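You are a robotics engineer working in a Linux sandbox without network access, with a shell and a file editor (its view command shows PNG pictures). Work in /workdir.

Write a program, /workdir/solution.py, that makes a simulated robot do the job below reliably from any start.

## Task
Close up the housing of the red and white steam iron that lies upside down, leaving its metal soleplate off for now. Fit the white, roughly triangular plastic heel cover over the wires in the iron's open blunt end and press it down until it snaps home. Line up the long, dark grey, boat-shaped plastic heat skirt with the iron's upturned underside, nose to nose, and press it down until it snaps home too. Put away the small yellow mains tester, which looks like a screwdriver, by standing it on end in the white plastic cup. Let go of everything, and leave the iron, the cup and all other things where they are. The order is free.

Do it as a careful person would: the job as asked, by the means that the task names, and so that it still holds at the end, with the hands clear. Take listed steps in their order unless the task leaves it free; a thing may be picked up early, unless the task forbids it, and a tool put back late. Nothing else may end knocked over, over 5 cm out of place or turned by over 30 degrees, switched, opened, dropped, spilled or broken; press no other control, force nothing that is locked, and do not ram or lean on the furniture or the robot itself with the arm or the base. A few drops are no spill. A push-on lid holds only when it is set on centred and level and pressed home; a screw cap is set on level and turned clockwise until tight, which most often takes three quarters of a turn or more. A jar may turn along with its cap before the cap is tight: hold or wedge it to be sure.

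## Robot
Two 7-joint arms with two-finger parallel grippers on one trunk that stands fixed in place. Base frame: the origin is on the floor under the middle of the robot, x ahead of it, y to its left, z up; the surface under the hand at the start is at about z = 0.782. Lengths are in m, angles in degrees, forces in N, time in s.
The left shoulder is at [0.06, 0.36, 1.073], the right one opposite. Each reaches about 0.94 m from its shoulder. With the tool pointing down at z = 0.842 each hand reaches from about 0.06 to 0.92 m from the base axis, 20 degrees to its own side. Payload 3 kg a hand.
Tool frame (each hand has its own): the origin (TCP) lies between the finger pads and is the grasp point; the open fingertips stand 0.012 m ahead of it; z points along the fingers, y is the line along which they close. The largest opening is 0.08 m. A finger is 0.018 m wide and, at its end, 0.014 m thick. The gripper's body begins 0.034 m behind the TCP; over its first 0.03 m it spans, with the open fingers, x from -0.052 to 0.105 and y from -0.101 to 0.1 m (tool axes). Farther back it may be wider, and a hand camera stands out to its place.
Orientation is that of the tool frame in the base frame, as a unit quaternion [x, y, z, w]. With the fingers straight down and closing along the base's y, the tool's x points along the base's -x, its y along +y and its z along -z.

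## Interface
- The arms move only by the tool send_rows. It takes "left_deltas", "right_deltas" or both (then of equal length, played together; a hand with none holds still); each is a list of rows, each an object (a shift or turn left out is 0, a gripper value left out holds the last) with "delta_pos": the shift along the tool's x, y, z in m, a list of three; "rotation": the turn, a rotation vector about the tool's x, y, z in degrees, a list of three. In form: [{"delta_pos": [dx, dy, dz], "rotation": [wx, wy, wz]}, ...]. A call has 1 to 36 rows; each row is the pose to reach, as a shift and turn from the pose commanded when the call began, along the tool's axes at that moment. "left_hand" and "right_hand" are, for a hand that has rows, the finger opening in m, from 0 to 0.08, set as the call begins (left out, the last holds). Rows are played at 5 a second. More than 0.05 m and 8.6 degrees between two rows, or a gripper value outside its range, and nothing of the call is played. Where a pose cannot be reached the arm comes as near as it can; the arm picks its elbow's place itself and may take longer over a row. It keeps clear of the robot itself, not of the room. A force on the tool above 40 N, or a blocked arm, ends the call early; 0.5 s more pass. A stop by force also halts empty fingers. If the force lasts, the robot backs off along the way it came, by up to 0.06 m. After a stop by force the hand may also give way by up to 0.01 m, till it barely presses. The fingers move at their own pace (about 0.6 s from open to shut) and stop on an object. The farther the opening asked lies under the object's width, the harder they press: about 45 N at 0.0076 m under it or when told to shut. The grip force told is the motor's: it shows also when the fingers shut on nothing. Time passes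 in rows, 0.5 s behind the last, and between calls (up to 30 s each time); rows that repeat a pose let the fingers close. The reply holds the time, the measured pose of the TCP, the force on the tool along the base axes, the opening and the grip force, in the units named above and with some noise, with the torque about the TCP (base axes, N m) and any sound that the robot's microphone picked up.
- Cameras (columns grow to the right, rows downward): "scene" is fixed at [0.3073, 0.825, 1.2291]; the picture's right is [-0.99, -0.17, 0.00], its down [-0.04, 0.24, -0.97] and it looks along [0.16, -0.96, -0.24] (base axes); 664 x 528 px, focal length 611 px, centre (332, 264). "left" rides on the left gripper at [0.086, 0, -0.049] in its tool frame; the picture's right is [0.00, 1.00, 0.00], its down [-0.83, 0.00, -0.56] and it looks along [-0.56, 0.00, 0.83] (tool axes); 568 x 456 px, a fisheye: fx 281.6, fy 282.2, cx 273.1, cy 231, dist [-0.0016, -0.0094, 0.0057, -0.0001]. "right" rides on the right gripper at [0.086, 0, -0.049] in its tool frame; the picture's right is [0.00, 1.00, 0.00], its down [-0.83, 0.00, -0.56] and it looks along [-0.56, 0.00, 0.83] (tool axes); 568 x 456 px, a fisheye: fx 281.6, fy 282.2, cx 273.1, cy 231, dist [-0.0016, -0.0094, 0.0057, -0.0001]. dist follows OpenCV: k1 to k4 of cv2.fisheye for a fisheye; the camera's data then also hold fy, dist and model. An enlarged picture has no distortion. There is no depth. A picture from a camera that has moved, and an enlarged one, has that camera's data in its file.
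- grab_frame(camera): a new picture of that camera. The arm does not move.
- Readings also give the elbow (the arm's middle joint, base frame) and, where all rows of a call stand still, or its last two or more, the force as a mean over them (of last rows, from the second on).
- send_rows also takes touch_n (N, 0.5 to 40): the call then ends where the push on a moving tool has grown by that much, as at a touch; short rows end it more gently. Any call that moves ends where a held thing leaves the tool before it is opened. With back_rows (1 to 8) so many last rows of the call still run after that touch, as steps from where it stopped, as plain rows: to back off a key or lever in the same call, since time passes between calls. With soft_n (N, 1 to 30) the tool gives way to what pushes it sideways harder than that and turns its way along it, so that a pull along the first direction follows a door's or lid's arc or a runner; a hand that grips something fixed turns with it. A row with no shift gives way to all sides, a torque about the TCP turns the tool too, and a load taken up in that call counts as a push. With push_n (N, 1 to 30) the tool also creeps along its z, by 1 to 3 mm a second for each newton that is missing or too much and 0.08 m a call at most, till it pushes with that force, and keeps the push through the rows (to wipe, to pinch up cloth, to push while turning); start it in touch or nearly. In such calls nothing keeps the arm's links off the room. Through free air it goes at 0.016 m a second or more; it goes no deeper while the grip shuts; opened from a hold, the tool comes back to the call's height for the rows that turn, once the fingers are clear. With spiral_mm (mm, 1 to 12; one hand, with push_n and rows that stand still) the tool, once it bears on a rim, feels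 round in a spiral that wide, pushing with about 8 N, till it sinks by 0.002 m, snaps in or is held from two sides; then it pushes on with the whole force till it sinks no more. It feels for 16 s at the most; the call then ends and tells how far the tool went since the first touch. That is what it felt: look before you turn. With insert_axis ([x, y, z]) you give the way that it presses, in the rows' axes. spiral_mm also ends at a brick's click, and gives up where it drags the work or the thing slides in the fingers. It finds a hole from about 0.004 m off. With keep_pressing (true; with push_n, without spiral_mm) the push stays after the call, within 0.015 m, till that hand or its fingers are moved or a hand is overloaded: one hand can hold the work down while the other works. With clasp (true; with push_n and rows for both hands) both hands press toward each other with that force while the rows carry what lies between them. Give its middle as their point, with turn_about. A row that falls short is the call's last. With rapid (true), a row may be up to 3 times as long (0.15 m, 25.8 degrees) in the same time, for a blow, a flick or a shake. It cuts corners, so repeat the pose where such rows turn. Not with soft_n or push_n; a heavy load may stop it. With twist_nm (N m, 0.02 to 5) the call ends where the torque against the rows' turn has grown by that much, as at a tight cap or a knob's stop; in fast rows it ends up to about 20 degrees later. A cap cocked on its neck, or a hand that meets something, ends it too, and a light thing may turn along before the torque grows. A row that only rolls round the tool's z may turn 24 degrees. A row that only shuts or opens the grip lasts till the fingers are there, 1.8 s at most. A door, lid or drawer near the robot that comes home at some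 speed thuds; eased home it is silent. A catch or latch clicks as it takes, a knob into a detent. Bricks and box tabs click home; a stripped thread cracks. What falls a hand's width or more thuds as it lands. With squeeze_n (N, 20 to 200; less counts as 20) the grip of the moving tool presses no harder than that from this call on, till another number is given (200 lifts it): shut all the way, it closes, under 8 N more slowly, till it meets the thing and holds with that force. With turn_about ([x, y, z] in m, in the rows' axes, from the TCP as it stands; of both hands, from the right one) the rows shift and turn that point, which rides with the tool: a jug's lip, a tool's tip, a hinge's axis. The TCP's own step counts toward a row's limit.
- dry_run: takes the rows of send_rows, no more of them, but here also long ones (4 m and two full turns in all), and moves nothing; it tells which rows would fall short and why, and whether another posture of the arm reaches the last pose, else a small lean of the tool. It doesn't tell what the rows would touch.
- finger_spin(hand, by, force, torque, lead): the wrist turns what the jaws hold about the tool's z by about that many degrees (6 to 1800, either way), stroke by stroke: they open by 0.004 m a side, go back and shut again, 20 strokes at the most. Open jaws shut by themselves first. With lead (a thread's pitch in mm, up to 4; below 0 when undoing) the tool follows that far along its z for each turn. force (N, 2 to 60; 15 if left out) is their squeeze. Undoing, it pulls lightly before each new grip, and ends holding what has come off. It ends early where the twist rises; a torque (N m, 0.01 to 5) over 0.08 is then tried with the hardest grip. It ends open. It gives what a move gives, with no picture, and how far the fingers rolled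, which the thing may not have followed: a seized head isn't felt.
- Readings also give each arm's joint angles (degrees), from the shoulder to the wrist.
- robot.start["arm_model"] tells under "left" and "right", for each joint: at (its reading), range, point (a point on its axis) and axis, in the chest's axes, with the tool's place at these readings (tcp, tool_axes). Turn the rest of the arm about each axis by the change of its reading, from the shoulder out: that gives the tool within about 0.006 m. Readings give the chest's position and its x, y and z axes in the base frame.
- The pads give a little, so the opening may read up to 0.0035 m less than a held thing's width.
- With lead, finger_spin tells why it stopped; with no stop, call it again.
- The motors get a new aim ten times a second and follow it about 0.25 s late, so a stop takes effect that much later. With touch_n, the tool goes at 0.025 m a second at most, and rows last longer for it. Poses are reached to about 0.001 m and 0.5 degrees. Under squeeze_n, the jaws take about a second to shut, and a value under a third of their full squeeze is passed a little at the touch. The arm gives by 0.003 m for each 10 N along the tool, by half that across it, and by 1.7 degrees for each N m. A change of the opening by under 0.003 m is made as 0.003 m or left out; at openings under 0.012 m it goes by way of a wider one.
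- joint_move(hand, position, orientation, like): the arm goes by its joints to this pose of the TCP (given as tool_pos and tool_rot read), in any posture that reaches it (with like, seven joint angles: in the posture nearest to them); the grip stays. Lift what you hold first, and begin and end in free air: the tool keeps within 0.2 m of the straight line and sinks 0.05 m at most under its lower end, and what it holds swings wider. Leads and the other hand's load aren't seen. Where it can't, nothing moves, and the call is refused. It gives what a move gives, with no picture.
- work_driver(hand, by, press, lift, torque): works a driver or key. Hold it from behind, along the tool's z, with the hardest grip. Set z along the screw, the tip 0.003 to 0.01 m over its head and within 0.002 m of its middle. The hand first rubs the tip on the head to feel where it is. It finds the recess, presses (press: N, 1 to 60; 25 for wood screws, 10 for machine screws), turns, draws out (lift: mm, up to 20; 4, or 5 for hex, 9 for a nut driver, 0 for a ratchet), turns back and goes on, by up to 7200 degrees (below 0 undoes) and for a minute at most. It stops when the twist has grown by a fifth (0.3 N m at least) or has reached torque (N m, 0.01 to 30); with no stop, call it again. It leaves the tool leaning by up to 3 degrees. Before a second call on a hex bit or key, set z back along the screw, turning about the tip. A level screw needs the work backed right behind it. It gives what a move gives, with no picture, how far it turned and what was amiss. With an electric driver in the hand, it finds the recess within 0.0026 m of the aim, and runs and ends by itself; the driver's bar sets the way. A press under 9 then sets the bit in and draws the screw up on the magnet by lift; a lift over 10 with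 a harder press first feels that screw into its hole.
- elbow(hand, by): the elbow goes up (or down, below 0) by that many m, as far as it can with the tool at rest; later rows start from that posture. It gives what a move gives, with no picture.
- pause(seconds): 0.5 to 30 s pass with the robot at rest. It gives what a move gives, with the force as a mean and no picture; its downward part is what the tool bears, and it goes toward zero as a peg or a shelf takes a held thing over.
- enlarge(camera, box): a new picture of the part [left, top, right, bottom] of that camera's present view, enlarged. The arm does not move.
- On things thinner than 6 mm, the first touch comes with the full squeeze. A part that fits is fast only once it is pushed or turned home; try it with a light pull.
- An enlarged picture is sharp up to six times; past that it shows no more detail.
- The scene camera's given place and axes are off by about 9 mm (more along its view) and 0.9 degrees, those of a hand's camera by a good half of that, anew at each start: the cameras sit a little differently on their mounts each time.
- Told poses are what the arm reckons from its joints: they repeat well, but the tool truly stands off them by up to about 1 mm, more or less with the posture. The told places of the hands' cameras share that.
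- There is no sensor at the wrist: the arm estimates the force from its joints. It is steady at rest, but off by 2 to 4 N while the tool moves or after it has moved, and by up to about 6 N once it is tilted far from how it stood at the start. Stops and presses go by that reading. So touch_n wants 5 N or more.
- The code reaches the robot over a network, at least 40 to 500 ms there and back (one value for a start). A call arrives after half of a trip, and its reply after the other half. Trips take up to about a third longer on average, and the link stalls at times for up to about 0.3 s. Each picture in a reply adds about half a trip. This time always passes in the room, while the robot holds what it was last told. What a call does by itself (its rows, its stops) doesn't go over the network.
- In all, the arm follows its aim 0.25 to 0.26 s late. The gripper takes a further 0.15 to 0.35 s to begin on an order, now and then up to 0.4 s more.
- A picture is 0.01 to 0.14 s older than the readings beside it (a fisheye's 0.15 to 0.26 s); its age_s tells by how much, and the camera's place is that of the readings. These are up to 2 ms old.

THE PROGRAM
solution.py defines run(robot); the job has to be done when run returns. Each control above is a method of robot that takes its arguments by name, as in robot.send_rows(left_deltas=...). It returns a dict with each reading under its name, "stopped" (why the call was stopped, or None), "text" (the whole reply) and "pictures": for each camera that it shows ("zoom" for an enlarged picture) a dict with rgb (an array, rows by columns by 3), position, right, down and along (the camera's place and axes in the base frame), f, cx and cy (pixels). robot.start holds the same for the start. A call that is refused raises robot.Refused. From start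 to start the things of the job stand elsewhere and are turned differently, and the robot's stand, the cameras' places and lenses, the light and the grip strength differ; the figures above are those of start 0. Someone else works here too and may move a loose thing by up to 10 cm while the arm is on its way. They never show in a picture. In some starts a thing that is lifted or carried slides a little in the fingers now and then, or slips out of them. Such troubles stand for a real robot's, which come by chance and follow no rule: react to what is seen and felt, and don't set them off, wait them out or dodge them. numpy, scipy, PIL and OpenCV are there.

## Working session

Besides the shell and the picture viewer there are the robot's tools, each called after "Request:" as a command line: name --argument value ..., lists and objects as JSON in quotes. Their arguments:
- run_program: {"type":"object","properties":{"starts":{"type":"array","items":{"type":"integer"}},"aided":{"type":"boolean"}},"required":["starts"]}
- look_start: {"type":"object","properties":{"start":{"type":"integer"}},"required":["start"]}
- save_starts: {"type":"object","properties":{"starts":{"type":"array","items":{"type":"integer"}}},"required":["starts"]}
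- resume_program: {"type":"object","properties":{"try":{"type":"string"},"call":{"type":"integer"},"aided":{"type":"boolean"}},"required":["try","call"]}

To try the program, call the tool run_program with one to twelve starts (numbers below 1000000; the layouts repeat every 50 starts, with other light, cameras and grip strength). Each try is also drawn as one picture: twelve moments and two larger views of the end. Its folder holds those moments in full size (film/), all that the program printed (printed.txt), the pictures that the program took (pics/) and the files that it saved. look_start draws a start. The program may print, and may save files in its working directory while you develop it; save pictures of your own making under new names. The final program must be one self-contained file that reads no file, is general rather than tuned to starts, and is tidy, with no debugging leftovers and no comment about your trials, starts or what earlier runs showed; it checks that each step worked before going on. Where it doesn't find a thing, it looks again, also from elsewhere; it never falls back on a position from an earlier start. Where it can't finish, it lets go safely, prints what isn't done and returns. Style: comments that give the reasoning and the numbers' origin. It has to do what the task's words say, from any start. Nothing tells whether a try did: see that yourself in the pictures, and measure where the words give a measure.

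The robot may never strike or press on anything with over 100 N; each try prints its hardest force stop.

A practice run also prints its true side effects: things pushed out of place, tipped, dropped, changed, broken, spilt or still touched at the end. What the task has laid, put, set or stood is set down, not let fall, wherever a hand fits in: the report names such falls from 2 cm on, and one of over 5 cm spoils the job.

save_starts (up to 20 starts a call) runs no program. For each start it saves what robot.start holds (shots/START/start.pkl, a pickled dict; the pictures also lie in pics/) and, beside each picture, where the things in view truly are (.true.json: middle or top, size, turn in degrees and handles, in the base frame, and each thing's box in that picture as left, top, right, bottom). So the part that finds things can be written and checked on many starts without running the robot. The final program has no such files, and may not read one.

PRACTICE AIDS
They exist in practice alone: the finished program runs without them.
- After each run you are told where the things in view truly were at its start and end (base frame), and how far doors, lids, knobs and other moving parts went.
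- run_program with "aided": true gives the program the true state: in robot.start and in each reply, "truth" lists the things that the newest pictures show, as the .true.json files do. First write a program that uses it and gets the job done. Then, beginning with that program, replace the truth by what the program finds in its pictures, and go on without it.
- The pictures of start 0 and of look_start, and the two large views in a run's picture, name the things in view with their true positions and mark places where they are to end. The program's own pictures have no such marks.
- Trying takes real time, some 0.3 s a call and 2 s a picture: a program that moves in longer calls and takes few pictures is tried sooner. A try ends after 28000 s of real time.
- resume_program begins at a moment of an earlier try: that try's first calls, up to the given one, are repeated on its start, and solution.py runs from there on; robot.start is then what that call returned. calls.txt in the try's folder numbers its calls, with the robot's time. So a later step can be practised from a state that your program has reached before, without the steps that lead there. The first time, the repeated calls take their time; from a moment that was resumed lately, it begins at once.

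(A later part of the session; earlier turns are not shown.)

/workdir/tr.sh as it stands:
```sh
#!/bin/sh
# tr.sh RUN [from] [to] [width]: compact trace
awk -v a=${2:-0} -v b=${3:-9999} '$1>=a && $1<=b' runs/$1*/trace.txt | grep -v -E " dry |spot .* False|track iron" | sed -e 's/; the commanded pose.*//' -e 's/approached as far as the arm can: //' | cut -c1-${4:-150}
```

View /workdir/runs/108_start170/film.png

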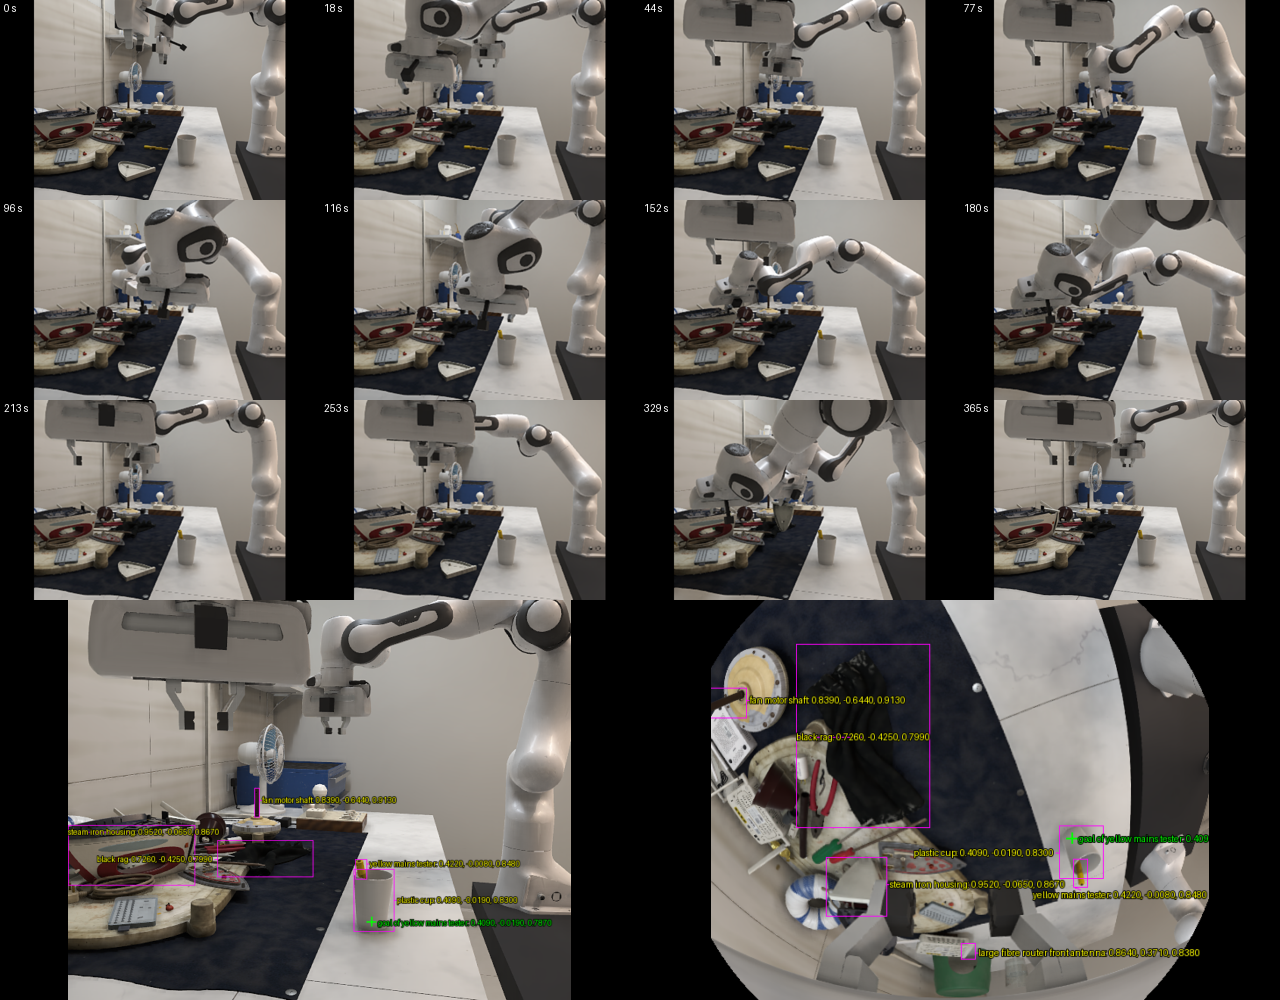

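```bash
cd /workdir; ./tr.sh 108_start166 100 150 170; awk '$1>=118 && $1<=143' runs/108_start166/joints.txt | sed -E 's/^([0-9]+) right \[[^]]*\]/\1/' | cut -c1-62; echo;  awk '$1>=120 && $1<=133' runs/108_start163/joints.txt | sed -E 's/^([0-9]+) right \[[^]]*\]/\1/' | cut -c1-62; ./tr.sh 108_start163 108 135
```

```text
101 213.9 track heel cover [540.7  99.9 790.3 -37.9   1. ] [0.99, 0.93]
103 215.8 track heel cover [541.1 100.1 789.3 -37.9   1. ] [0.89, 0.87]
105 222.1 close_on left heel cover 0.0042 [2]
109 232.6 see_in_hand left heel cover [ 1.6  0.4 -0.9  0.1  0.1 -1.4] [0.93, 0.65]
111 238.3 close_on right heel cover 0.0144 [1]
117 251.7 see_in_hand right heel cover [ 0.2 -0.8 -0.7 -0.1  0.  -0.8] [0.76]
122 259.1 hold [ 1.8 -0.9 -0.7 -0.1 -0.  -0.8] [0.84]
140 281.3 ! ['heard: snap']
140 281.3 press_home True [-1.8, 0.8, -0.1]
118 left [-16  36  41 110  -5   4 -29] [745.4  81.9 980. ] [0.
120 [ 821.6 -215.   970.9] [1.1, -1.0, -1.6] 0.0144 ['offer_co
123 [ 829.7 -202.1  942.6] [0.5, -0.6, -0.7] 0.0144 ['offer_co
124 [ 832.6 -194.3  936.5] [0.1, -0.1, -0.9] 0.0144 ['offer_co
125 [ 832.5 -194.2  935.1] [-0.6, -0.4, -0.8] 0.0144 ['succeed
126 [ 832.6 -194.3  933.8] [-0.1, -0.4, 1.7] 0.0144 ['succeeds
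127 [ 832.6 -194.3  933.7] [-0.8, -0.8, 4.5] 0.0144 ['succeeds
128 [ 832.6 -194.3  933.6] [-1.6, -1.1, 7.5] 0.0144 ['succeeds
129 [ 832.6 -194.3  933.6] [-2.3, -1.7, 10.4] 0.0144 ['succeed
130 [ 832.7 -194.3  933.5] [-2.9, -2.1, 13.1] 0.0144 ['succeed
131 [ 832.8 -194.3  933.1] [-3.9, -2.5, 15.8] 0.0144 ['succeed
132 [ 833.  -194.3  932.6] [-3.6, -2.4, 17.1] 0.0144 ['succeed
133 [ 833.1 -194.3  932.6] [-4.1, -2.9, 19.3] 0.0144 ['succeed
134 [ 833.5 -194.2  932.5] [-3.5, -1.8, 21.8] 0.0144 ['succeed
135 [ 833.6 -194.2  932.5] [-5.2, -2.3, 24.7] 0.0144 ['succeed
136 [ 833.6 -194.2  932.5] [-3.4, -3.0, 26.7] 0.0144 ['succeed
137 [ 833.6 -194.2  932.4] [-3.7, -3.5, 29.0] 0.0144 ['succeed
138 [ 833.7 -194.2  932.3] [-6.1, -4.1, 32.2] 0.0144 ['succeed
139 [ 833.8 -194.1  932.3] [-7.0, -4.7, 35.0] 0.0144 ['succeed
140 [ 832.7 -194.   932.6] [-1.8, 0.8, -0.1] 0.0144 ['succeeds
141 [ 833.7 -194.4  932.9] [-0.2, 0.3, -0.7] 0.0304 ['succeeds
142 [ 818.4 -187.3  969.3] [0.3, -0.6, -1.7] 0.0304 ['fit_cove
143 left [-22  32  46 114  -4   5 -30] [ 730.3   96.5 1002.6] 

121 [ 827.3 -202.5  940.9] [-1.0, -1.2, 1.0] 0.0143 ['offer_co
122 [ 831.2 -195.2  935.3] [-0.2, -2.0, 2.0] 0.0143 ['offer_co
123 [ 831.3 -195.3  933.1] [-0.2, -1.8, 2.4] 0.0143 ['succeeds
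124 [ 831.3 -195.3  933. ] [-0.5, -1.9, 5.8] 0.0143 ['succeeds
125 [ 831.4 -195.3  932.9] [-1.2, -2.4, 8.7] 0.0143 ['succeeds
126 [ 831.4 -195.3  932.8] [-2.1, -3.0, 11.5] 0.0143 ['succeed
127 [ 831.5 -195.3  932.8] [-2.5, -3.1, 12.9] 0.0143 ['succeed
128 [ 831.6 -195.3  932.7] [-3.1, -3.4, 15.7] 0.0143 ['succeed
129 [ 831.7 -195.3  932.6] [-4.1, -3.9, 18.5] 0.0143 ['succeed
130 [ 831.7 -195.5  931.7] [-5.5, -3.2, 19.5] 0.0143 ['succeed
131 [ 831.7 -195.3  932. ] [0.2, -1.4, 2.2] 0.0143 ['succeeds'
132 [ 831.7 -195.3  932. ] [0.0, -1.0, 1.3] 0.0305 ['succeeds'
133 [ 816.3 -188.   968.1] [-2.0, -1.4, 3.0] 0.0305 ['fit_cove
109 232.4 close_on right heel cover 0.0143 [1]
115 246.0 see_in_hand right heel cover [-1.3 -0.8 -0.4  0.1  0.3 -0.3] [0.7]
120 253.6 hold [-0.3 -0.7 -0.6  0.1  0.3 -0.3] [0.54]
130 267.1 ! ['heard: snap']
131 268.4 press_home True [0.2, -1.4, 2.2]
```

```bash
cd /workdir; ./mk.sh final; cat src/p2.py; sed -n 290,350p src/p3.py; python -m pyflakes solution.py 2>&1 | head; awk 'length>120' solution.py; grep -n -i "open(\|pickle\|truth\|start [0-9]\|trial\|debug\|TODO" solution.py
```

```text
1421 solution.py
# --------------------------------------------------------------------------------------------------- wire models

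# A model is an array with one row for each short piece of edge:
#   POINT, TANGENT  where the piece is and which way it runs
#   FACING, CONE    it shows from within the cone (a cosine) round that direction
#   STEP            how the colour on its left differs from that on its right, or ANY where the background decides
#   RADIUS          for the outline of a round body: how far left of the POINT, which is on the axis, the edge shows
POINT, TANGENT, FACING, STEP, CONE, RADIUS = slice(0, 3), slice(3, 6), slice(6, 9), slice(9, 12), 12, 13
BRIGHTER, REDDER, YELLOWER = np.eye(3)
ANY = np.zeros(3)
# A square edge shows as long as one of its two faces does: 135 degrees, less 10 for grazing views.
SQUARE = 125


def edge(corners, step=ANY, facing=UP, flare=0, cone=70, smooth=False, spacing=3.0, radius=0.0):
    """An edge through corners given in mm. Flare tips its facing to the right by so many degrees."""
    corners = np.array(corners, float)
    along = np.r_[0, np.cumsum(np.linalg.norm(np.diff(corners, axis=0), axis=1))]
    line = make_interp_spline(along, corners / 1000, k=3 if smooth else 1)
    count = max(2, round(along[-1] / spacing))
    at = (np.arange(count) + 0.5) * along[-1] / count
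    tangent = unit(line(at, 1))
    facing = Rotation.from_rotvec(tangent * flare, degrees=True).apply(unit(facing))
    looks = np.tile(np.r_[step, np.cos(np.radians(cone))], (count, 1))
    radius = np.interp(at, along, np.broadcast_to(radius, along.shape)) / 1000
    return np.column_stack([line(at), tangent, facing, looks, radius])


def level(corners, z):
    return [(x, y, z) for x, y in corners]


def circle(x, y, z, radius, spacing=2.0, **options):
    """A level circle, run anticlockwise so that its inside is on the left."""
    angles = np.linspace(0, 2 * np.pi, 13)
    corners = level(zip(x + radius * np.cos(angles), y + radius * np.sin(angles)), z)
    return edge(corners, smooth=True, spacing=spacing, **options)


def placed(T, model):
    model = model.copy()
    model[:, POINT] = apply(T, model[:, POINT])
    for part in (TANGENT, FACING):
        model[:, part] = model[:, part] @ T[:3, :3].T
    return model


def both_sides(*edges):
    """The edges and their mirror images in y. Those run backwards, so that their left stays the same side."""
    model = np.vstack(edges)
    return np.vstack([model, model * np.r_[1, -1, 1, -1, 1, -1, 1, -1, 1, 1, 1, 1, 1, 1]])


# All dimensions below were triangulated from close pictures of the parts, to about half a millimetre.

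# Housing, as it lies: origin at half height on its centre plane, x toward the nose, z up.
FLANK = dict(facing=(0, 1, -0.6), cone=65, smooth=True)
TANK_WINDOW = (-0.7, -0.2, -0.7)
HOUSING = both_sides(
    # the red oval round the handle, the blue-grey tank window, the red stripe up the nose
    edge([(-34.8, 26.4, -46.5), (-72.6, 26.7, -45.4), (-104.3, 26.6, -40), (-120.1, 27.3, -32.9), (-127.1, 29.4, -23.8),
          (-126.6, 32.8, -11.7), (-115.2, 39.7, 2.5), (-87.2, 45.4, 13.6), (-29.1, 49.9, 19.8), (28.8, 41.7, 18.1),
          (58.4, 30.9, 12.1), (74.3, 21.3, 2.4), (77.8, 13.1, -11.9), (69.8, 11.9, -25.6)], REDDER, **FLANK),
    edge([(78.1, 29.8, 31.9), (61.8, 35, 28.7), (25.1, 44.7, 25.3), (-19.7, 50.8, 25), (-51.6, 52.8, 27.8),
          (-67.6, 53, 31.7)], TANK_WINDOW, **FLANK),
    edge([(-68.1, 53.1, 33.8), (-52.3, 55.6, 39.3), (-15.5, 56.8, 44), (32, 50, 44.7), (63.7, 40.4, 42.4),
          (79.8, 32.4, 39.1)], TANK_WINDOW, **FLANK),
    edge([(85.1, 7.3, -20.7), (108.6, 7.8, 7.4), (128.3, 7.7, 36.2)], REDDER, (0.4, 1, -0.6), cone=65),
    # what still shows from above with the skirt on: the side wall's top at the heel, and the lug for the cover
    edge([(-103, -52.8, 52), (-124, -50.7, 52)], BRIGHTER, (0, 0.2, 1), cone=45, spacing=1.5),
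    edge(level([(-143, -53.4), (-137, -53.4), (-137, -46.2), (-143, -46.2), (-143, -53.4)], 55.6), BRIGHTER,
         cone=45, spacing=1.5))

# Heat skirt: origin under its middle, x toward the nose.
SKIRT = np.vstack([
    # the rim's top, which is cut down along the middle of the left side
    edge([(-102.7, -59.4, 14), (-69.1, -62.5, 15.2), (-35.2, -62.8, 15.1), (-1.4, -59.8, 15.2), (37.3, -51.3, 15.1),
          (75.9, -38, 12.6), (100.2, -25.9, 11.6), (120.2, -12.9, 12.7)], cone=65, smooth=True),
    edge([(120.2, 15.1, 11), (102.3, 25.4, 13.7), (84.9, 35.3, 12.4)], cone=65),
    edge([(67.8, 42.2, 3.2), (39.8, 52.3, 3.4), (9.9, 59.6, 3.6), (-20.2, 63.4, 3.6)], cone=65, smooth=True),
    edge([(-32.3, 63.5, 11.4), (-54.5, 63.7, 11.9), (-78.5, 62.9, 10.6), (-102.7, 60.5, 10.5)], cone=65, smooth=True),
    # where the floor meets the rim, and the rear edge
    edge([(-103.6, -53.7, 4.2), (-70.3, -56.3, 4.7), (-34.9, -56.5, 4.5), (0.5, -53, 4.7), (40.6, -44.2, 2.7),
          (80, -26.9, 5.4), (100.3, -17.5, 2.7), (117.6, -7.7, 1.1)], BRIGHTER, (0, 0.4, 1), cone=60, smooth=True),
    edge([(117, 7.3, 3.1), (97.7, 18.7, 4.1), (79.1, 29, 2.6)], BRIGHTER, (0, -0.6, 1), cone=55),
    edge([(-40, 60.4, 3.4), (-70.2, 59.8, 3), (-103.4, 56.9, 2.5)], BRIGHTER, (0, -0.6, 1), cone=55),
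    edge([(-123.2, -32.9, 2.8), (-123.2, -47.9, 2.9)], cone=60),
    edge([(-122.9, 47.9, 3.1), (-124.7, 26, 3.2)], cone=60),
    # the lower edge, for views from the side
    edge([(-115.2, 56.6, 1.9), (-70.2, 62.7, 1.8), (-19.8, 63, 1.9), (30.7, 54.7, 1.9), (81, 36.1, 2),
          (116.8, 15, 1.7)], BRIGHTER, (0, 1, -0.6), cone=60, smooth=True),
    # brass contacts, screw posts, holes
    both_sides(circle(-90.2, 20, 6.9, 4, spacing=1.5, step=YELLOWER),
               circle(-102.1, 34, 15.7, 1.1, spacing=1.2, step=-BRIGHTER, cone=45)),
    circle(-113.1, -38.9, 3, 5, cone=45), circle(-54.1, 4.6, 2.7, 8.8, cone=50), circle(33.1, 2, 2.3, 10.3, cone=60),
    circle(-71.6, -5.6, 3.4, 8.2, step=-BRIGHTER, cone=40),
    edge(level([(-38.9, 19.5), (-28.8, 6.3), (-17, 12), (-27.2, 27.9), (-38.9, 19.5)], 3), cone=55)])

# Heel cover: origin in its middle, x toward the tip, z out of its hollow side. A wall 10 mm high runs round it,
# and a bar of 9 x 15 x 120 mm closes its wide end.
WALL = [(63, 0), (60.8, 7.6), (51, 18.6), (31, 30.9), (1, 45.4), (-29, 53.7), (-54, 55.8)]
BAR = [(-54, 60), (-62.7, 60), (-62.7, 0)]
HOLLOW = np.vstack([
    both_sides(edge(level([(60.6, 0), (58.9, 6.6), (49.6, 16.9), (29.9, 28.7), (0, 42.9), (-29.4, 50.8), (-54, 52.9)],
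                          4.4), -BRIGHTER, flare=-35, cone=45, smooth=True),
               edge([(-54, 0, 7.5), (-54, 60, 7.5)], flare=45)),
    circle(18.7, 0, 4.3, 4, step=BRIGHTER, cone=60),
    circle(18.7, 0, 4.3, 1.4, spacing=1.0, step=-BRIGHTER, cone=60)])
COVER = np.vstack([HOLLOW, both_sides(
    edge(level(WALL, 4.5), flare=45, cone=SQUARE, smooth=True),
    edge(level(WALL, -5.5), flare=135, cone=SQUARE, smooth=True),
    edge(level(BAR, 7.5), flare=45, cone=SQUARE),
    edge(level(BAR, -7.5), flare=135, cone=SQUARE),
    edge([(-62.7, 59.8, 7.5), (-62.7, 59.8, -7.5)], facing=(-1, 1, 0), cone=SQUARE, spacing=1.5))])

# Its outline as one polygon.
HALF_FACE = np.array(level(WALL, 5) + level([(-54, 60), (-62.7, 60), (-62.7, 40), (-62.7, 20), (-62.7, 0)], 7.5)) / 1000
FACE = np.vstack([HALF_FACE, HALF_FACE[-2:0:-1] * (1, -1, 1)])

# Mains tester: origin in its middle, x toward the blade. Only its yellow part is modelled: the outline and both ends.
TESTER = np.vstack([
    both_sides(edge([(x, 0, 0) for x in (-64, -14, -2, 8, 14, 16.5, 41.4)], YELLOWER, cone=180,
                    radius=(-6.6, -6.4, -4.6, -5.7, -5.7, -3, -3))),
    placed(mm(-64) @ turn('y', -90), circle(0, 0, 0, 6.2, spacing=1.5, step=-YELLOWER, flare=90, cone=60)),
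    placed(mm(41.4) @ turn('y', 90), circle(0, 0, 0, 3, spacing=1.5, step=-YELLOWER, flare=90, cone=60))])

# Cup: origin under its middle. The rim's outer and inner edge, and the foot.
CUP = np.vstack([circle(0, 0, 98, 36.6, spacing=4), circle(0, 0, 98, 35, spacing=4, step=-BRIGHTER),
                 circle(0, 0, 0, 29, spacing=4, flare=90, cone=75)])

    return poses[0], shares[0]


def climb(model, guess, slack, views):
    """Like best_fit, from random poses round the best so far: a single fit may stick at an edge next to its own."""
    for steps in np.random.default_rng(0).normal(0, [0.005] * 3 + [0.06] * 3, (6, 24, 6)):
        guess, share = best_fit(model, [guess] + [guess @ shift(*s[:3]) @ spin(s[3:]) for s in steps], slack, views)
    return guess, share


def newly_pale(before, after):
    """Mark what has turned white or pale grey between two whole pictures from nearly the same pose."""
    pixels = np.dstack(np.meshgrid(*map(np.arange, after.rgb.shape[1::-1])))
    change = after.colours - sample(before.colours, before.project(after.eye + 0.4 * after.rays(pixels)))
    change -= np.median(change, axis=(0, 1))  # the exposure
    change = cv2.blur(np.maximum(change[..., 0], 2 * np.hypot(change[..., 1], change[..., 2])), (3, 3))
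    marked = np.float32((change > 0.07) & pale(after))  # about three times the grain
    return cv2.GaussianBlur(cv2.morphologyEx(marked, cv2.MORPH_OPEN, np.ones((3, 3))), (0, 0), 1.5)


def fill_masks(corners, masks, views, climbers=200, steps=25):
    """Poses, best first, in which a plate covers the most of what the masks mark and the least of the rest.

    The plate's corners are those of its upper face, anticlockwise. Each pose is climbed to by ever smaller random
    steps, from a place that most of the views mark.
    """
    def covered(view, running_sum):
        # Where the plate's side shows, the outline is that of its far face, and elsewhere that of the near one.
        eyes = np.einsum('nij,ni->nj', turns, view.eye - places)[:, None]
        side = -np.sign(np.sum(outward * (eyes - corners), 2) * eyes[..., 2])
        points = corners * np.dstack([np.ones_like(side)] * 2 + [side])
        pixels = view.project(points @ turns.transpose(0, 2, 1) + places[:, None])
        # The sum over a polygon is that of the running sums along its outline (Green's theorem).
        following = np.roll(pixels, -1, 1)
        middles, rises = (pixels + following) / 2, (following - pixels)[..., 1]
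        return -np.sum(sample(running_sum, middles) * rises, 1) * np.sign(eyes[:, 0, 2])

    outward = np.cross(np.roll(corners, -1, 0) - np.roll(corners, 1, 0), UP)
    running_sums = [np.cumsum(mask - 0.4, 1) for mask in masks]  # under a half, since parts may be hidden
    rng, bench = np.random.default_rng(0), [(0.3, -0.55, TABLE), (1.05, 0.35, TABLE + 0.15)]
    places = rng.uniform(*bench, (20000, 3))
    around = places[:, None] + rng.normal(0, 0.01, (8, 3))
    marked = sum(sample(mask, view.project(around)).sum(1) for mask, view in zip(masks, views))
    turns, places = Rotation.random(climbers, rng).as_matrix(), places[np.argsort(-marked)[:climbers]]
    for spread in np.geomspace(1, 0.02, 40):
        step = rng.normal(0, spread, (steps * climbers, 6))
        step[:climbers] = 0
        turns = Rotation.from_rotvec(step[:, :3]).as_matrix() @ np.tile(turns, (steps, 1, 1))
        places = np.clip(np.tile(places, (steps, 1)) + 0.04 * step[:, 3:], *bench)
        score = sum(map(covered, views, running_sums))
        best = score.reshape(steps, climbers).argmax(0) * climbers + np.arange(climbers)
        turns, places, score = turns[best], places[best], score[best]
    return [pose(turns[k], places[k]) for k in np.argsort(-score)]
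python3.13: No module named pyflakes
```

```bash
cd /workdir; wc -l solution.py; python -c "import ast;ast.parse(open('solution.py').read());print('ok')"; grep -n "open(\|pickle\|truth\|import " solution.py; ls
```

```text
1421 solution.py
ok
10:import functools
11:import itertools
12:from typing import NamedTuple
14:import cv2
15:import numpy as np
16:from scipy.interpolate import make_interp_spline
17:from scipy.ndimage import maximum_filter
18:from scipy.optimize import least_squares
19:from scipy.spatial.transform import Rotation
__pycache__
base.py
c1.py
c2.py
fall.sh
fit.py
last.sh
lib.py
m1.pkl
mb.py
mc.py
mh.pkl
mh.py
mk.sh
ms.pkl
ms.py
of2.py
off.py
old
pics
runs
see.py
shots
sm.py
solution.py
src
st.py
stage.sh
start0
t.py
tr.sh
vis.py
```

Request:
run_program --starts '[175,176,177,178,179,180,181,182,183,184,185,186]'

```text
start 175: the program ran to its end; ended at 333 s after 157 calls; force stops 0; side effects: none; picture: runs/109_start175/film.png
truly, at the start (base frame, m): steam iron housing middle [0.901, -0.066, 0.867], turned 66.0 degrees; yellow mains tester middle [0.486, -0.13, 0.788], turned -90.0 degrees; plastic cup middle [0.378, -0.028, 0.83], turned 92.0 degrees; iron heel cover middle [0.541, 0.099, 0.789], turned -56.0 degrees; bit case lid middle [0.779, 0.1, 0.819], turned to -0.0 degrees (shut 0.0, open 165.0); large fibre router front antenna middle [0.814, 0.371, 0.838], turned to 4.4 degrees (shut 4.0, open 95.0); red steam seal middle [0.733, 0.062, 0.809], turned -90.0 degrees; screwdriver bit case middle [0.776, 0.108, 0.81], turned -63.0 degrees; iron soleplate middle [0.713, -0.135, 0.815], turned 147.0 degrees; large fibre router middle [0.885, 0.296, 0.831], turned -40.0 degrees; black rag middle [0.676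, -0.425, 0.799], its own corners [[0.662, -0.26, 0.785], [0.586, -0.575, 0.785], [0.706, -0.574, 0.785], [0.779, -0.282, 0.809]], 56% lying open; power adapter box middle [0.88, 0.302, 0.797], turned -40.0 degrees; iron heat skirt middle [0.882, -0.034, 0.941], turned 57.0 degrees
truly, at the end (base frame, m): steam iron housing middle [0.901, -0.066, 0.867], turned 66.0 degrees; yellow mains tester middle [0.391, -0.017, 0.848], turned 60.0 degrees; plastic cup middle [0.378, -0.028, 0.83], turned 92.0 degrees; black rag middle [0.676, -0.425, 0.799], its own corners [[0.662, -0.26, 0.785], [0.586, -0.575, 0.785], [0.706, -0.574, 0.785], [0.779, -0.282, 0.809]], 56% lying open; fan motor shaft middle [0.789, -0.644, 0.913], turned to -0.0 degrees (shut 0.0, open 360.0); large fibre router front antenna middle [0.814, 0.371, 0.838], turned to 4.4 degrees (shut 4.0, open 95.0); white fan capacitor middle [0.809, -0.455, 0.818], turned -36.0 degrees; steel spring clip middle [0.793, -0.41, 0.808], turned -148.0 degrees; small screw middle [0.776, -0.327, 0.809], turned -140.0 degrees; pliers handle middle [0.822, -0.365, 0.812], turned to 0.0 degrees (shut 0.0, open 32.0); red pliers middle [0.837, -0.377, 0.813], turned 38.0 degrees; iron heel cover middle [0.836, -0.197, 0.869], turned 66.0 degrees; small screw middle [0.838, -0.464, 0.809], turned -170.0 degrees
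truly, parts that move: bit case lid turns from 0 (shut) to 165 (open) degrees: -0 at the start, -0 to -0 on the way, -0 at the end; large fibre router front antenna turns from 4 (shut) to 95 (open) degrees: 4.4 at the start, 4.4 to 4.4 on the way, 4.4 at the end; fan motor shaft turns from 0 (shut) to 360 (open) degrees: -0 at the start, -0 to -0 on the way, -0 at the end; pliers handle turns from 0 (shut) to 32 (open) degrees: 0 at the start, 0 to 0 on the way, 0 at the end; large fibre router back antenna turns from 18 (shut) to 95 (open) degrees: 17.7 at the start, 17.7 to 17.7 on the way, 17.7 at the end; skirt's neutral contact slides from 0 (shut) to 2 (open) mm: -0 at the start, -0 to -0 on the way, -0 at the end; skirt's live contact slides from 0 (shut) to 2 (open) mm: -0 at the start, -0 to -0 on the way, -0 at the end; brass terminal screw turns from 0 (shut) to 1080 (open) degrees: 360 at the start, 360 to 360 on the way, 360 at the end
The mains tester is in place.
The heat skirt is in place.
The heel cover is in place.

start 176: the program ran to its end; ended at 304 s after 136 calls; force stops 0; side effects: none; picture: runs/109_start176/film.png
truly, at the start (base frame, m): steam iron housing middle [0.901, -0.016, 0.867], turned 66.0 degrees; yellow mains tester middle [0.486, -0.08, 0.788], turned -90.0 degrees; plastic cup middle [0.3, -0.047, 0.83], turned 91.0 degrees; iron heel cover middle [0.541, 0.149, 0.789], turned -56.0 degrees; black rag middle [0.676, -0.375, 0.799], its own corners [[0.662, -0.21, 0.785], [0.586, -0.525, 0.785], [0.706, -0.524, 0.785], [0.779, -0.232, 0.809]], 56% lying open; fan motor shaft middle [0.789, -0.594, 0.913], turned to -0.0 degrees (shut 0.0, open 360.0); steel spring clip middle [0.793, -0.36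, 0.808], turned -148.0 degrees; white fan capacitor middle [0.809, -0.404, 0.818], turned -36.0 degrees; pliers handle middle [0.822, -0.314, 0.812], turned to 0.0 degrees (shut 0.0, open 32.0); red pliers middle [0.837, -0.326, 0.813], turned 38.0 degrees; red steam seal middle [0.733, 0.112, 0.809], turned -90.0 degrees
truly, at the end (base frame, m): steam iron housing middle [0.902, -0.015, 0.867], turned 65.0 degrees; yellow mains tester middle [0.313, -0.036, 0.848], turned 60.0 degrees; plastic cup middle [0.3, -0.047, 0.83], turned 91.0 degrees; black rag middle [0.676, -0.375, 0.799], its own corners [[0.662, -0.21, 0.785], [0.586, -0.525, 0.785], [0.706, -0.524, 0.785], [0.779, -0.232, 0.809]], 56% lying open; fan motor shaft middle [0.789, -0.594, 0.913], turned to -0.0 degrees (shut 0.0, open 360.0); large fibre router front antenna middle [0.814, 0.421, 0.838], turned to 4.4 degrees (shut 4.0, open 95.0); white fan capacitor middle [0.809, -0.404, 0.818], turned -36.0 degrees; steel spring clip middle [0.793, -0.36, 0.808], turned -148.0 degrees; small screw middle [0.776, -0.277, 0.809], turned -140.0 degrees; ceiling fan motor middle [0.789, -0.594, 0.823], turned -90.0 degrees; pliers handle middle [0.822, -0.314, 0.812], turned to 0.0 degrees (shut 0.0, open 32.0); small screw middle [0.838, -0.414, 0.809], turned -170.0 degrees
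truly, parts that move: fan motor shaft turns from 0 (shut) to 360 (open) degrees: -0 at the start, -0 to -0 on the way, -0 at the end; pliers handle turns from 0 (shut) to 32 (open) degrees: 0 at the start, 0 to 0 on the way, 0 at the end; bit case lid turns from 0 (shut) to 165 (open) degrees: -0 at the start, -0 to -0 on the way, -0 at the end; skirt's neutral contact slides from 0 (shut) to 2 (open) mm: -0 at the start, -0 to -0 on the way, -0 at the end; skirt's live contact slides from 0 (shut) to 2 (open) mm: -0 at the start, -0 to -0 on the way, -0 at the end; brass terminal screw turns from 0 (shut) to 1080 (open) degrees: 360 at the start, 360 to 360 on the way, 360 at the end; steel terminal screw turns from 0 (shut) to 1080 (open) degrees: 0 at the start, 0 to 0 on the way, 0 at the end; large fibre router front antenna turns from 4 (shut) to 95 (open) degrees: 4.4 at the start, 4.4 to 4.4 on the way, 4.4 at the end
The mains tester is in place.
The heat skirt is in place.
The heel cover is in place.

start 177: the program ran to its end; ended at 359 s after 158 calls; force stops 0; side effects: none; picture: runs/109_start177/film.png
truly, at the start (base frame, m): steam iron housing middle [0.901, -0.066, 0.867], turned 66.0 degrees; yellow mains tester middle [0.486, -0.13, 0.788], turned -90.0 degrees; plastic cup middle [0.356, 0.009, 0.83], turned 180.0 degrees; bit case lid middle [0.779, 0.1, 0.819], turned to -0.0 degrees (shut 0.0, open 165.0); red steam seal middle [0.733, 0.062, 0.809], turned -90.0 degrees; screwdriver bit case middle [0.776, 0.108, 0.81], turned -63.0 degrees; iron soleplate middle [0.713, -0.135, 0.815], turned 147.0 degrees; iron heel cover middle [0.541, 0.099, 0.789], turned -56.0 degrees; black rag middle [0.676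, -0.425, 0.799], its own corners [[0.662, -0.26, 0.785], [0.586, -0.575, 0.785], [0.706, -0.574, 0.785], [0.779, -0.282, 0.809]], 56% lying open; pliers handle middle [0.822, -0.365, 0.812], turned to 0.0 degrees (shut 0.0, open 32.0); iron heat skirt middle [0.882, -0.034, 0.941], turned 57.0 degrees; steel spring clip middle [0.793, -0.41, 0.808], turned -148.0 degrees; large fibre router front antenna middle [0.814, 0.371, 0.838], turned to 4.4 degrees (shut 4.0, open 95.0); long red screwdriver middle [0.783, -0.239, 0.816], turned -87.0 degrees; red pliers middle [0.837, -0.377, 0.813], turned 38.0 degrees; large fibre router middle [0.885, 0.296, 0.831], turned -40.0 degrees
truly, at the end (base frame, m): steam iron housing middle [0.902, -0.065, 0.867], turned 65.0 degrees; yellow mains tester middle [0.369, 0.021, 0.848], turned 14.0 degrees; plastic cup middle [0.356, 0.009, 0.83], turned 180.0 degrees; black rag middle [0.676, -0.425, 0.799], its own corners [[0.662, -0.26, 0.785], [0.586, -0.575, 0.785], [0.706, -0.574, 0.785], [0.779, -0.282, 0.809]], 56% lying open; fan motor shaft middle [0.789, -0.644, 0.913], turned to -0.0 degrees (shut 0.0, open 360.0); large fibre router front antenna middle [0.814, 0.371, 0.838], turned to 4.4 degrees (shut 4.0, open 95.0); white fan capacitor middle [0.809, -0.455, 0.818], turned -36.0 degrees; steel spring clip middle [0.793, -0.41, 0.808], turned -148.0 degrees; small screw middle [0.776, -0.327, 0.809], turned -140.0 degrees; pliers handle middle [0.822, -0.365, 0.812], turned to 0.0 degrees (shut 0.0, open 32.0); red pliers middle [0.837, -0.377, 0.813], turned 38.0 degrees; iron heel cover middle [0.835, -0.196, 0.869], turned 65.0 degrees
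truly, parts that move: bit case lid turns from 0 (shut) to 165 (open) degrees: -0 at the start, -0 to -0 on the way, -0 at the end; pliers handle turns from 0 (shut) to 32 (open) degrees: 0 at the start, 0 to 0 on the way, 0 at the end; large fibre router front antenna turns from 4 (shut) to 95 (open) degrees: 4.4 at the start, 4.4 to 4.4 on the way, 4.4 at the end; fan motor shaft turns from 0 (shut) to 360 (open) degrees: -0 at the start, -0 to -0 on the way, -0 at the end; large fibre router back antenna turns from 18 (shut) to 95 (open) degrees: 17.7 at the start, 17.7 to 17.7 on the way, 17.7 at the end; skirt's neutral contact slides from 0 (shut) to 2 (open) mm: -0 at the start, -0 to -0 on the way, -0 at the end; skirt's live contact slides from 0 (shut) to 2 (open) mm: -0 at the start, -0 to -0 on the way, -0 at the end; brass terminal screw turns from 0 (shut) to 1080 (open) degrees: 360 at the start, 360 to 360 on the way, 360 at the end
Setback: the mains tester slipped out of the right hand.
The mains tester is in place.
The heat skirt is in place.
The heel cover is in place.

start 178: the program ran to its end; ended at 353 s after 158 calls; force stops 0; side effects: none; picture: runs/109_start178/film.png
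truly, at the start (base frame, m): steam iron housing middle [0.901, -0.116, 0.867], turned 66.0 degrees; yellow mains tester middle [0.486, -0.18, 0.788], turned -90.0 degrees; plastic cup middle [0.315, -0.065, 0.83], turned -86.0 degrees; iron heel cover middle [0.541, 0.049, 0.789], turned -56.0 degrees; red steam seal middle [0.733, 0.012, 0.809], turned -90.0 degrees; bit case lid middle [0.779, 0.05, 0.819], turned to -0.0 degrees (shut 0.0, open 165.0); black rag middle [0.676, -0.475, 0.799], its own corners [[0.662, -0.31, 0.785], [0.586, -0.625, 0.785], [0.706, -0.624, 0.785], [0.779, -0.332, 0.809]], 56% lying open; screwdriver bit case middle [0.776, 0.058, 0.81], turned -63.0 degrees; iron heat skirt middle [0.882, -0.084, 0.941], turned 57.0 degrees; iron soleplate middle [0.713, -0.185, 0.815], turned 147.0 degrees; steel spring clip middle [0.793, -0.46, 0.808], turned -148.0 degrees; large fibre router front antenna middle [0.814, 0.321, 0.838], turned to 4.4 degrees (shut 4.0, open 95.0); pliers handle middle [0.822, -0.414, 0.812], turned to 0.0 degrees (shut 0.0, open 32.0); white fan capacitor middle [0.809, -0.504, 0.818], turned -36.0 degrees
truly, at the end (base frame, m): steam iron housing middle [0.902, -0.115, 0.867], turned 65.0 degrees; yellow mains tester middle [0.328, -0.053, 0.848], turned 60.0 degrees; plastic cup middle [0.315, -0.065, 0.83], turned -86.0 degrees; black rag middle [0.676, -0.475, 0.799], its own corners [[0.662, -0.31, 0.785], [0.586, -0.625, 0.785], [0.706, -0.624, 0.785], [0.779, -0.332, 0.809]], 56% lying open; small screw middle [0.776, -0.377, 0.809], turned -140.0 degrees; large fibre router front antenna middle [0.814, 0.321, 0.838], turned to 4.4 degrees (shut 4.0, open 95.0); steel spring clip middle [0.793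, -0.46, 0.808], turned -148.0 degrees; iron heel cover middle [0.835, -0.245, 0.869], turned 65.0 degrees; white fan capacitor middle [0.809, -0.504, 0.818], turned -36.0 degrees; steel terminal screw middle [0.767, -0.243, 0.823], turned to 0.0 degrees (shut 0.0, open 1080.0); fan motor shaft middle [0.789, -0.694, 0.913], turned to -0.0 degrees (shut 0.0, open 360.0); pliers handle middle [0.822, -0.414, 0.812], turned to 0.0 degrees (shut 0.0, open 32.0); red pliers middle [0.837, -0.426, 0.813], turned 38.0 degrees; iron soleplate middle [0.713, -0.185, 0.815], turned 147.0 degrees; skirt's neutral contact middle [0.848, -0.167, 0.933], slid to -0.0 (shut 0.0, open 0.002)
truly, parts that move: bit case lid turns from 0 (shut) to 165 (open) degrees: -0 at the start, -0 to -0 on the way, -0 at the end; large fibre router front antenna turns from 4 (shut) to 95 (open) degrees: 4.4 at the start, 4.4 to 4.4 on the way, 4.4 at the end; pliers handle turns from 0 (shut) to 32 (open) degrees: 0 at the start, 0 to 0 on the way, 0 at the end; fan motor shaft turns from 0 (shut) to 360 (open) degrees: -0 at the start, -0 to -0 on the way, -0 at the end; skirt's neutral contact slides from 0 (shut) to 2 (open) mm: -0 at the start, -0 to -0 on the way, -0 at the end; large fibre router power button slides from 0 (shut) to 2 (open) mm: -0 at the start, -0 to -0 on the way, -0 at the end; large fibre router back antenna turns from 18 (shut) to 95 (open) degrees: 17.7 at the start, 17.7 to 17.7 on the way, 17.7 at the end; skirt's live contact slides from 0 (shut) to 2 (open) mm: -0 at the start, -0 to -0 on the way, -0 at the end
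The mains tester is in place.
The heat skirt is in place.
Setback: the heel cover slipped out of the left hand.
The heel cover is in place.

start 179: the program ran to its end; ended at 329 s after 156 calls; force stops 0; side effects: none; picture: runs/109_start179/film.png
truly, at the start (base frame, m): steam iron housing middle [0.901, -0.016, 0.867], turned 66.0 degrees; yellow mains tester middle [0.486, -0.08, 0.788], turned -90.0 degrees; plastic cup middle [0.381, 0.068, 0.83], turned -31.0 degrees; iron heel cover middle [0.541, 0.149, 0.789], turned -56.0 degrees; black rag middle [0.676, -0.375, 0.799], its own corners [[0.662, -0.21, 0.785], [0.586, -0.525, 0.785], [0.706, -0.524, 0.785], [0.779, -0.232, 0.809]], 56% lying open; iron soleplate middle [0.713, -0.085, 0.815], turned 147.0 degrees; steel spring clip middle [0.793, -0.36, 0.808], turned -148.0 degrees; red steam seal middle [0.733, 0.112, 0.809], turned -90.0 degrees; pliers handle middle [0.822, -0.315, 0.812], turned to 0.0 degrees (shut 0.0, open 32.0)
truly, at the end (base frame, m): steam iron housing middle [0.902, -0.015, 0.867], turned 66.0 degrees; yellow mains tester middle [0.394, 0.079, 0.848], turned 60.0 degrees; plastic cup middle [0.381, 0.068, 0.83], turned -31.0 degrees; black rag middle [0.676, -0.375, 0.799], its own corners [[0.662, -0.21, 0.785], [0.586, -0.525, 0.785], [0.706, -0.524, 0.785], [0.779, -0.232, 0.809]], 56% lying open; fan motor shaft middle [0.789, -0.594, 0.913], turned to -0.0 degrees (shut 0.0, open 360.0); large fibre router front antenna middle [0.814, 0.421, 0.838], turned to 4.4 degrees (shut 4.0, open 95.0); white fan capacitor middle [0.809, -0.405, 0.818], turned -36.0 degrees; steel spring clip middle [0.793, -0.36, 0.808], turned -148.0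 degrees; small screw middle [0.776, -0.277, 0.809], turned -140.0 degrees; small screw middle [0.829, -0.425, 0.809], turned -175.0 degrees; ceiling fan motor middle [0.789, -0.594, 0.823], turned -90.0 degrees; pliers handle middle [0.822, -0.315, 0.812], turned to 0.0 degrees (shut 0.0, open 32.0); small screw middle [0.838, -0.414, 0.809], turned -170.0 degrees
truly, parts that move: pliers handle turns from 0 (shut) to 32 (open) degrees: 0 at the start, 0 to 0 on the way, 0 at the end; fan motor shaft turns from 0 (shut) to 360 (open) degrees: -0 at the start, -0 to -0 on the way, -0 at the end; bit case lid turns from 0 (shut) to 165 (open) degrees: -0 at the start, -0 to -0 on the way, -0 at the end; skirt's neutral contact slides from 0 (shut) to 2 (open) mm: -0 at the start, -0 to -0 on the way, -0 at the end; skirt's live contact slides from 0 (shut) to 2 (open) mm: -0 at the start, -0 to -0 on the way, -0 at the end; brass terminal screw turns from 0 (shut) to 1080 (open) degrees: 360 at the start, 360 to 360 on the way, 360 at the end; steel terminal screw turns from 0 (shut) to 1080 (open) degrees: 0 at the start, 0 to 0 on the way, 0 at the end; large fibre router front antenna turns from 4 (shut) to 95 (open) degrees: 4.4 at the start, 4.4 to 4.4 on the way, 4.4 at the end
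The mains tester is in place.
The heat skirt is in place.
The heel cover is in place.

start 180: the program ran to its end; ended at 314 s after 138 calls; force stops 0; side effects: none; picture: runs/109_start180/film.png
truly, at the start (base frame, m): steam iron housing middle [0.901, -0.066, 0.867], turned 66.0 degrees; yellow mains tester middle [0.486, -0.13, 0.788], turned -90.0 degrees; plastic cup middle [0.378, -0.046, 0.83], turned 0.0 degrees; black rag middle [0.676, -0.425, 0.799], its own corners [[0.662, -0.26, 0.785], [0.586, -0.575, 0.785], [0.706, -0.574, 0.785], [0.779, -0.282, 0.809]], 56% lying open; iron heel cover middle [0.541, 0.099, 0.789], turned -56.0 degrees; steel spring clip middle [0.793, -0.41, 0.808], turned -148.0 degrees; iron soleplate middle [0.713, -0.135, 0.815], turned 147.0 degrees; pliers handle middle [0.822, -0.365, 0.812], turned to 0.0 degrees (shut 0.0, open 32.0); red steam seal middle [0.733, 0.062, 0.809], turned -90.0 degrees; white fan capacitor middle [0.809, -0.455, 0.818], turned -36.0 degrees; red pliers middle [0.837, -0.377, 0.813], turned 38.0 degrees; bit case lid middle [0.779, 0.1, 0.819], turned to -0.0 degrees (shut 0.0, open 165.0); screwdriver bit case middle [0.776, 0.108, 0.81], turned -63.0 degrees; long red screwdriver middle [0.783, -0.239, 0.816], turned -87.0 degrees; fan canopy middle [0.877, -0.451, 0.841], turned -162.0 degrees; fan motor shaft middle [0.789, -0.644, 0.913], turned to -0.0 degrees (shut 0.0, open 360.0)
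truly, at the end (base frame, m): steam iron housing middle [0.902, -0.065, 0.867], turned 66.0 degrees; yellow mains tester middle [0.391, -0.035, 0.848], turned 60.0 degrees; plastic cup middle [0.378, -0.046, 0.83], turned 0.0 degrees; black rag middle [0.676, -0.425, 0.799], its own corners [[0.662, -0.26, 0.785], [0.586, -0.575, 0.785], [0.706, -0.574, 0.785], [0.779, -0.282, 0.809]], 56% lying open; fan motor shaft middle [0.789, -0.644, 0.913], turned to -0.0 degrees (shut 0.0, open 360.0); large fibre router front antenna middle [0.814, 0.371, 0.838], turned to 4.4 degrees (shut 4.0, open 95.0); white fan capacitor middle [0.809, -0.455, 0.818], turned -36.0 degrees; steel spring clip middle [0.793, -0.41, 0.808], turned -148.0 degrees; small screw middle [0.776, -0.327, 0.809], turned -140.0 degrees; pliers handle middle [0.822, -0.365, 0.812], turned to 0.0 degrees (shut 0.0, open 32.0); red pliers middle [0.837, -0.377, 0.813], turned 38.0 degrees; iron heel cover middle [0.835, -0.195, 0.869], turned 65.0 degrees; small screw middle [0.838, -0.464, 0.809], turned -170.0 degrees
truly, parts that move: pliers handle turns from 0 (shut) to 32 (open) degrees: 0 at the start, 0 to 0 on the way, 0 at the end; bit case lid turns from 0 (shut) to 165 (open) degrees: -0 at the start, -0 to -0 on the way, -0 at the end; fan motor shaft turns from 0 (shut) to 360 (open) degrees: -0 at the start, -0 to -0 on the way, -0 at the end; large fibre router front antenna turns from 4 (shut) to 95 (open) degrees: 4.4 at the start, 4.4 to 4.4 on the way, 4.4 at the end; large fibre router back antenna turns from 18 (shut) to 95 (open) degrees: 17.7 at the start, 17.7 to 17.7 on the way, 17.7 at the end; skirt's neutral contact slides from 0 (shut) to 2 (open) mm: -0 at the start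, -0 to -0 on the way, -0 at the end; skirt's live contact slides from 0 (shut) to 2 (open) mm: -0 at the start, -0 to -0 on the way, -0 at the end; brass terminal screw turns from 0 (shut) to 1080 (open) degrees: 360 at the start, 360 to 360 on the way, 360 at the end
The mains tester is in place.
The heat skirt is in place.
The heel cover is in place.

start 181: the program ran to its end; ended at 273 s after 138 calls; force stops 0; side effects: none; picture: runs/109_start181/film.png
truly, at the start (base frame, m): steam iron housing middle [0.901, -0.066, 0.867], turned 66.0 degrees; yellow mains tester middle [0.486, -0.13, 0.788], turned -90.0 degrees; plastic cup middle [0.305, -0.09, 0.83], turned -162.0 degrees; iron heel cover middle [0.541, 0.099, 0.789], turned -56.0 degrees; red steam seal middle [0.733, 0.062, 0.809], turned -90.0 degrees; bit case lid middle [0.779, 0.1, 0.819], turned to -0.0 degrees (shut 0.0, open 165.0); screwdriver bit case middle [0.776, 0.108, 0.81], turned -63.0 degrees; steel terminal screw middle [0.767, -0.193, 0.823], turned to 0.0 degrees (shut 0.0, open 1080.0); black rag middle [0.676, -0.425, 0.799], its own corners [[0.662, -0.26, 0.785], [0.586, -0.575, 0.785], [0.706, -0.574, 0.785], [0.779, -0.282, 0.809]], 56% lying open; small screw middle [0.776, -0.327, 0.809], turned -140.0 degrees; iron soleplate middle [0.713, -0.135, 0.815], turned 147.0 degrees; brass terminal screw middle [0.789, -0.16, 0.823], turned to 360.0 degrees (shut 0.0, open 1080.0); iron heat skirt middle [0.882, -0.034, 0.941], turned 57.0 degrees; steel spring clip middle [0.793, -0.41, 0.808], turned -148.0 degrees; pliers handle middle [0.822, -0.365, 0.812], turned to 0.0 degrees (shut 0.0, open 32.0); red pliers middle [0.837, -0.377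, 0.813], turned 38.0 degrees
truly, at the end (base frame, m): steam iron housing middle [0.903, -0.066, 0.867], turned 65.0 degrees; yellow mains tester middle [0.318, -0.078, 0.848], turned 60.0 degrees; plastic cup middle [0.305, -0.09, 0.83], turned -162.0 degrees; black rag middle [0.676, -0.425, 0.799], its own corners [[0.662, -0.26, 0.785], [0.586, -0.575, 0.785], [0.706, -0.574, 0.785], [0.779, -0.282, 0.809]], 56% lying open; fan motor shaft middle [0.789, -0.644, 0.913], turned to -0.0 degrees (shut 0.0, open 360.0); large fibre router front antenna middle [0.814, 0.371, 0.838], turned to 4.4 degrees (shut 4.0, open 95.0); white fan capacitor middle [0.809, -0.455, 0.818], turned -36.0 degrees; steel spring clip middle [0.793, -0.41, 0.808], turned -148.0 degrees; small screw middle [0.776, -0.327, 0.809], turned -140.0 degrees; pliers handle middle [0.822, -0.365, 0.812], turned to 0.0 degrees (shut 0.0, open 32.0); red pliers middle [0.837, -0.377, 0.813], turned 38.0 degrees; iron heel cover middle [0.835, -0.196, 0.869], turned 65.0 degrees; small screw middle [0.838, -0.464, 0.809], turned -170.0 degrees
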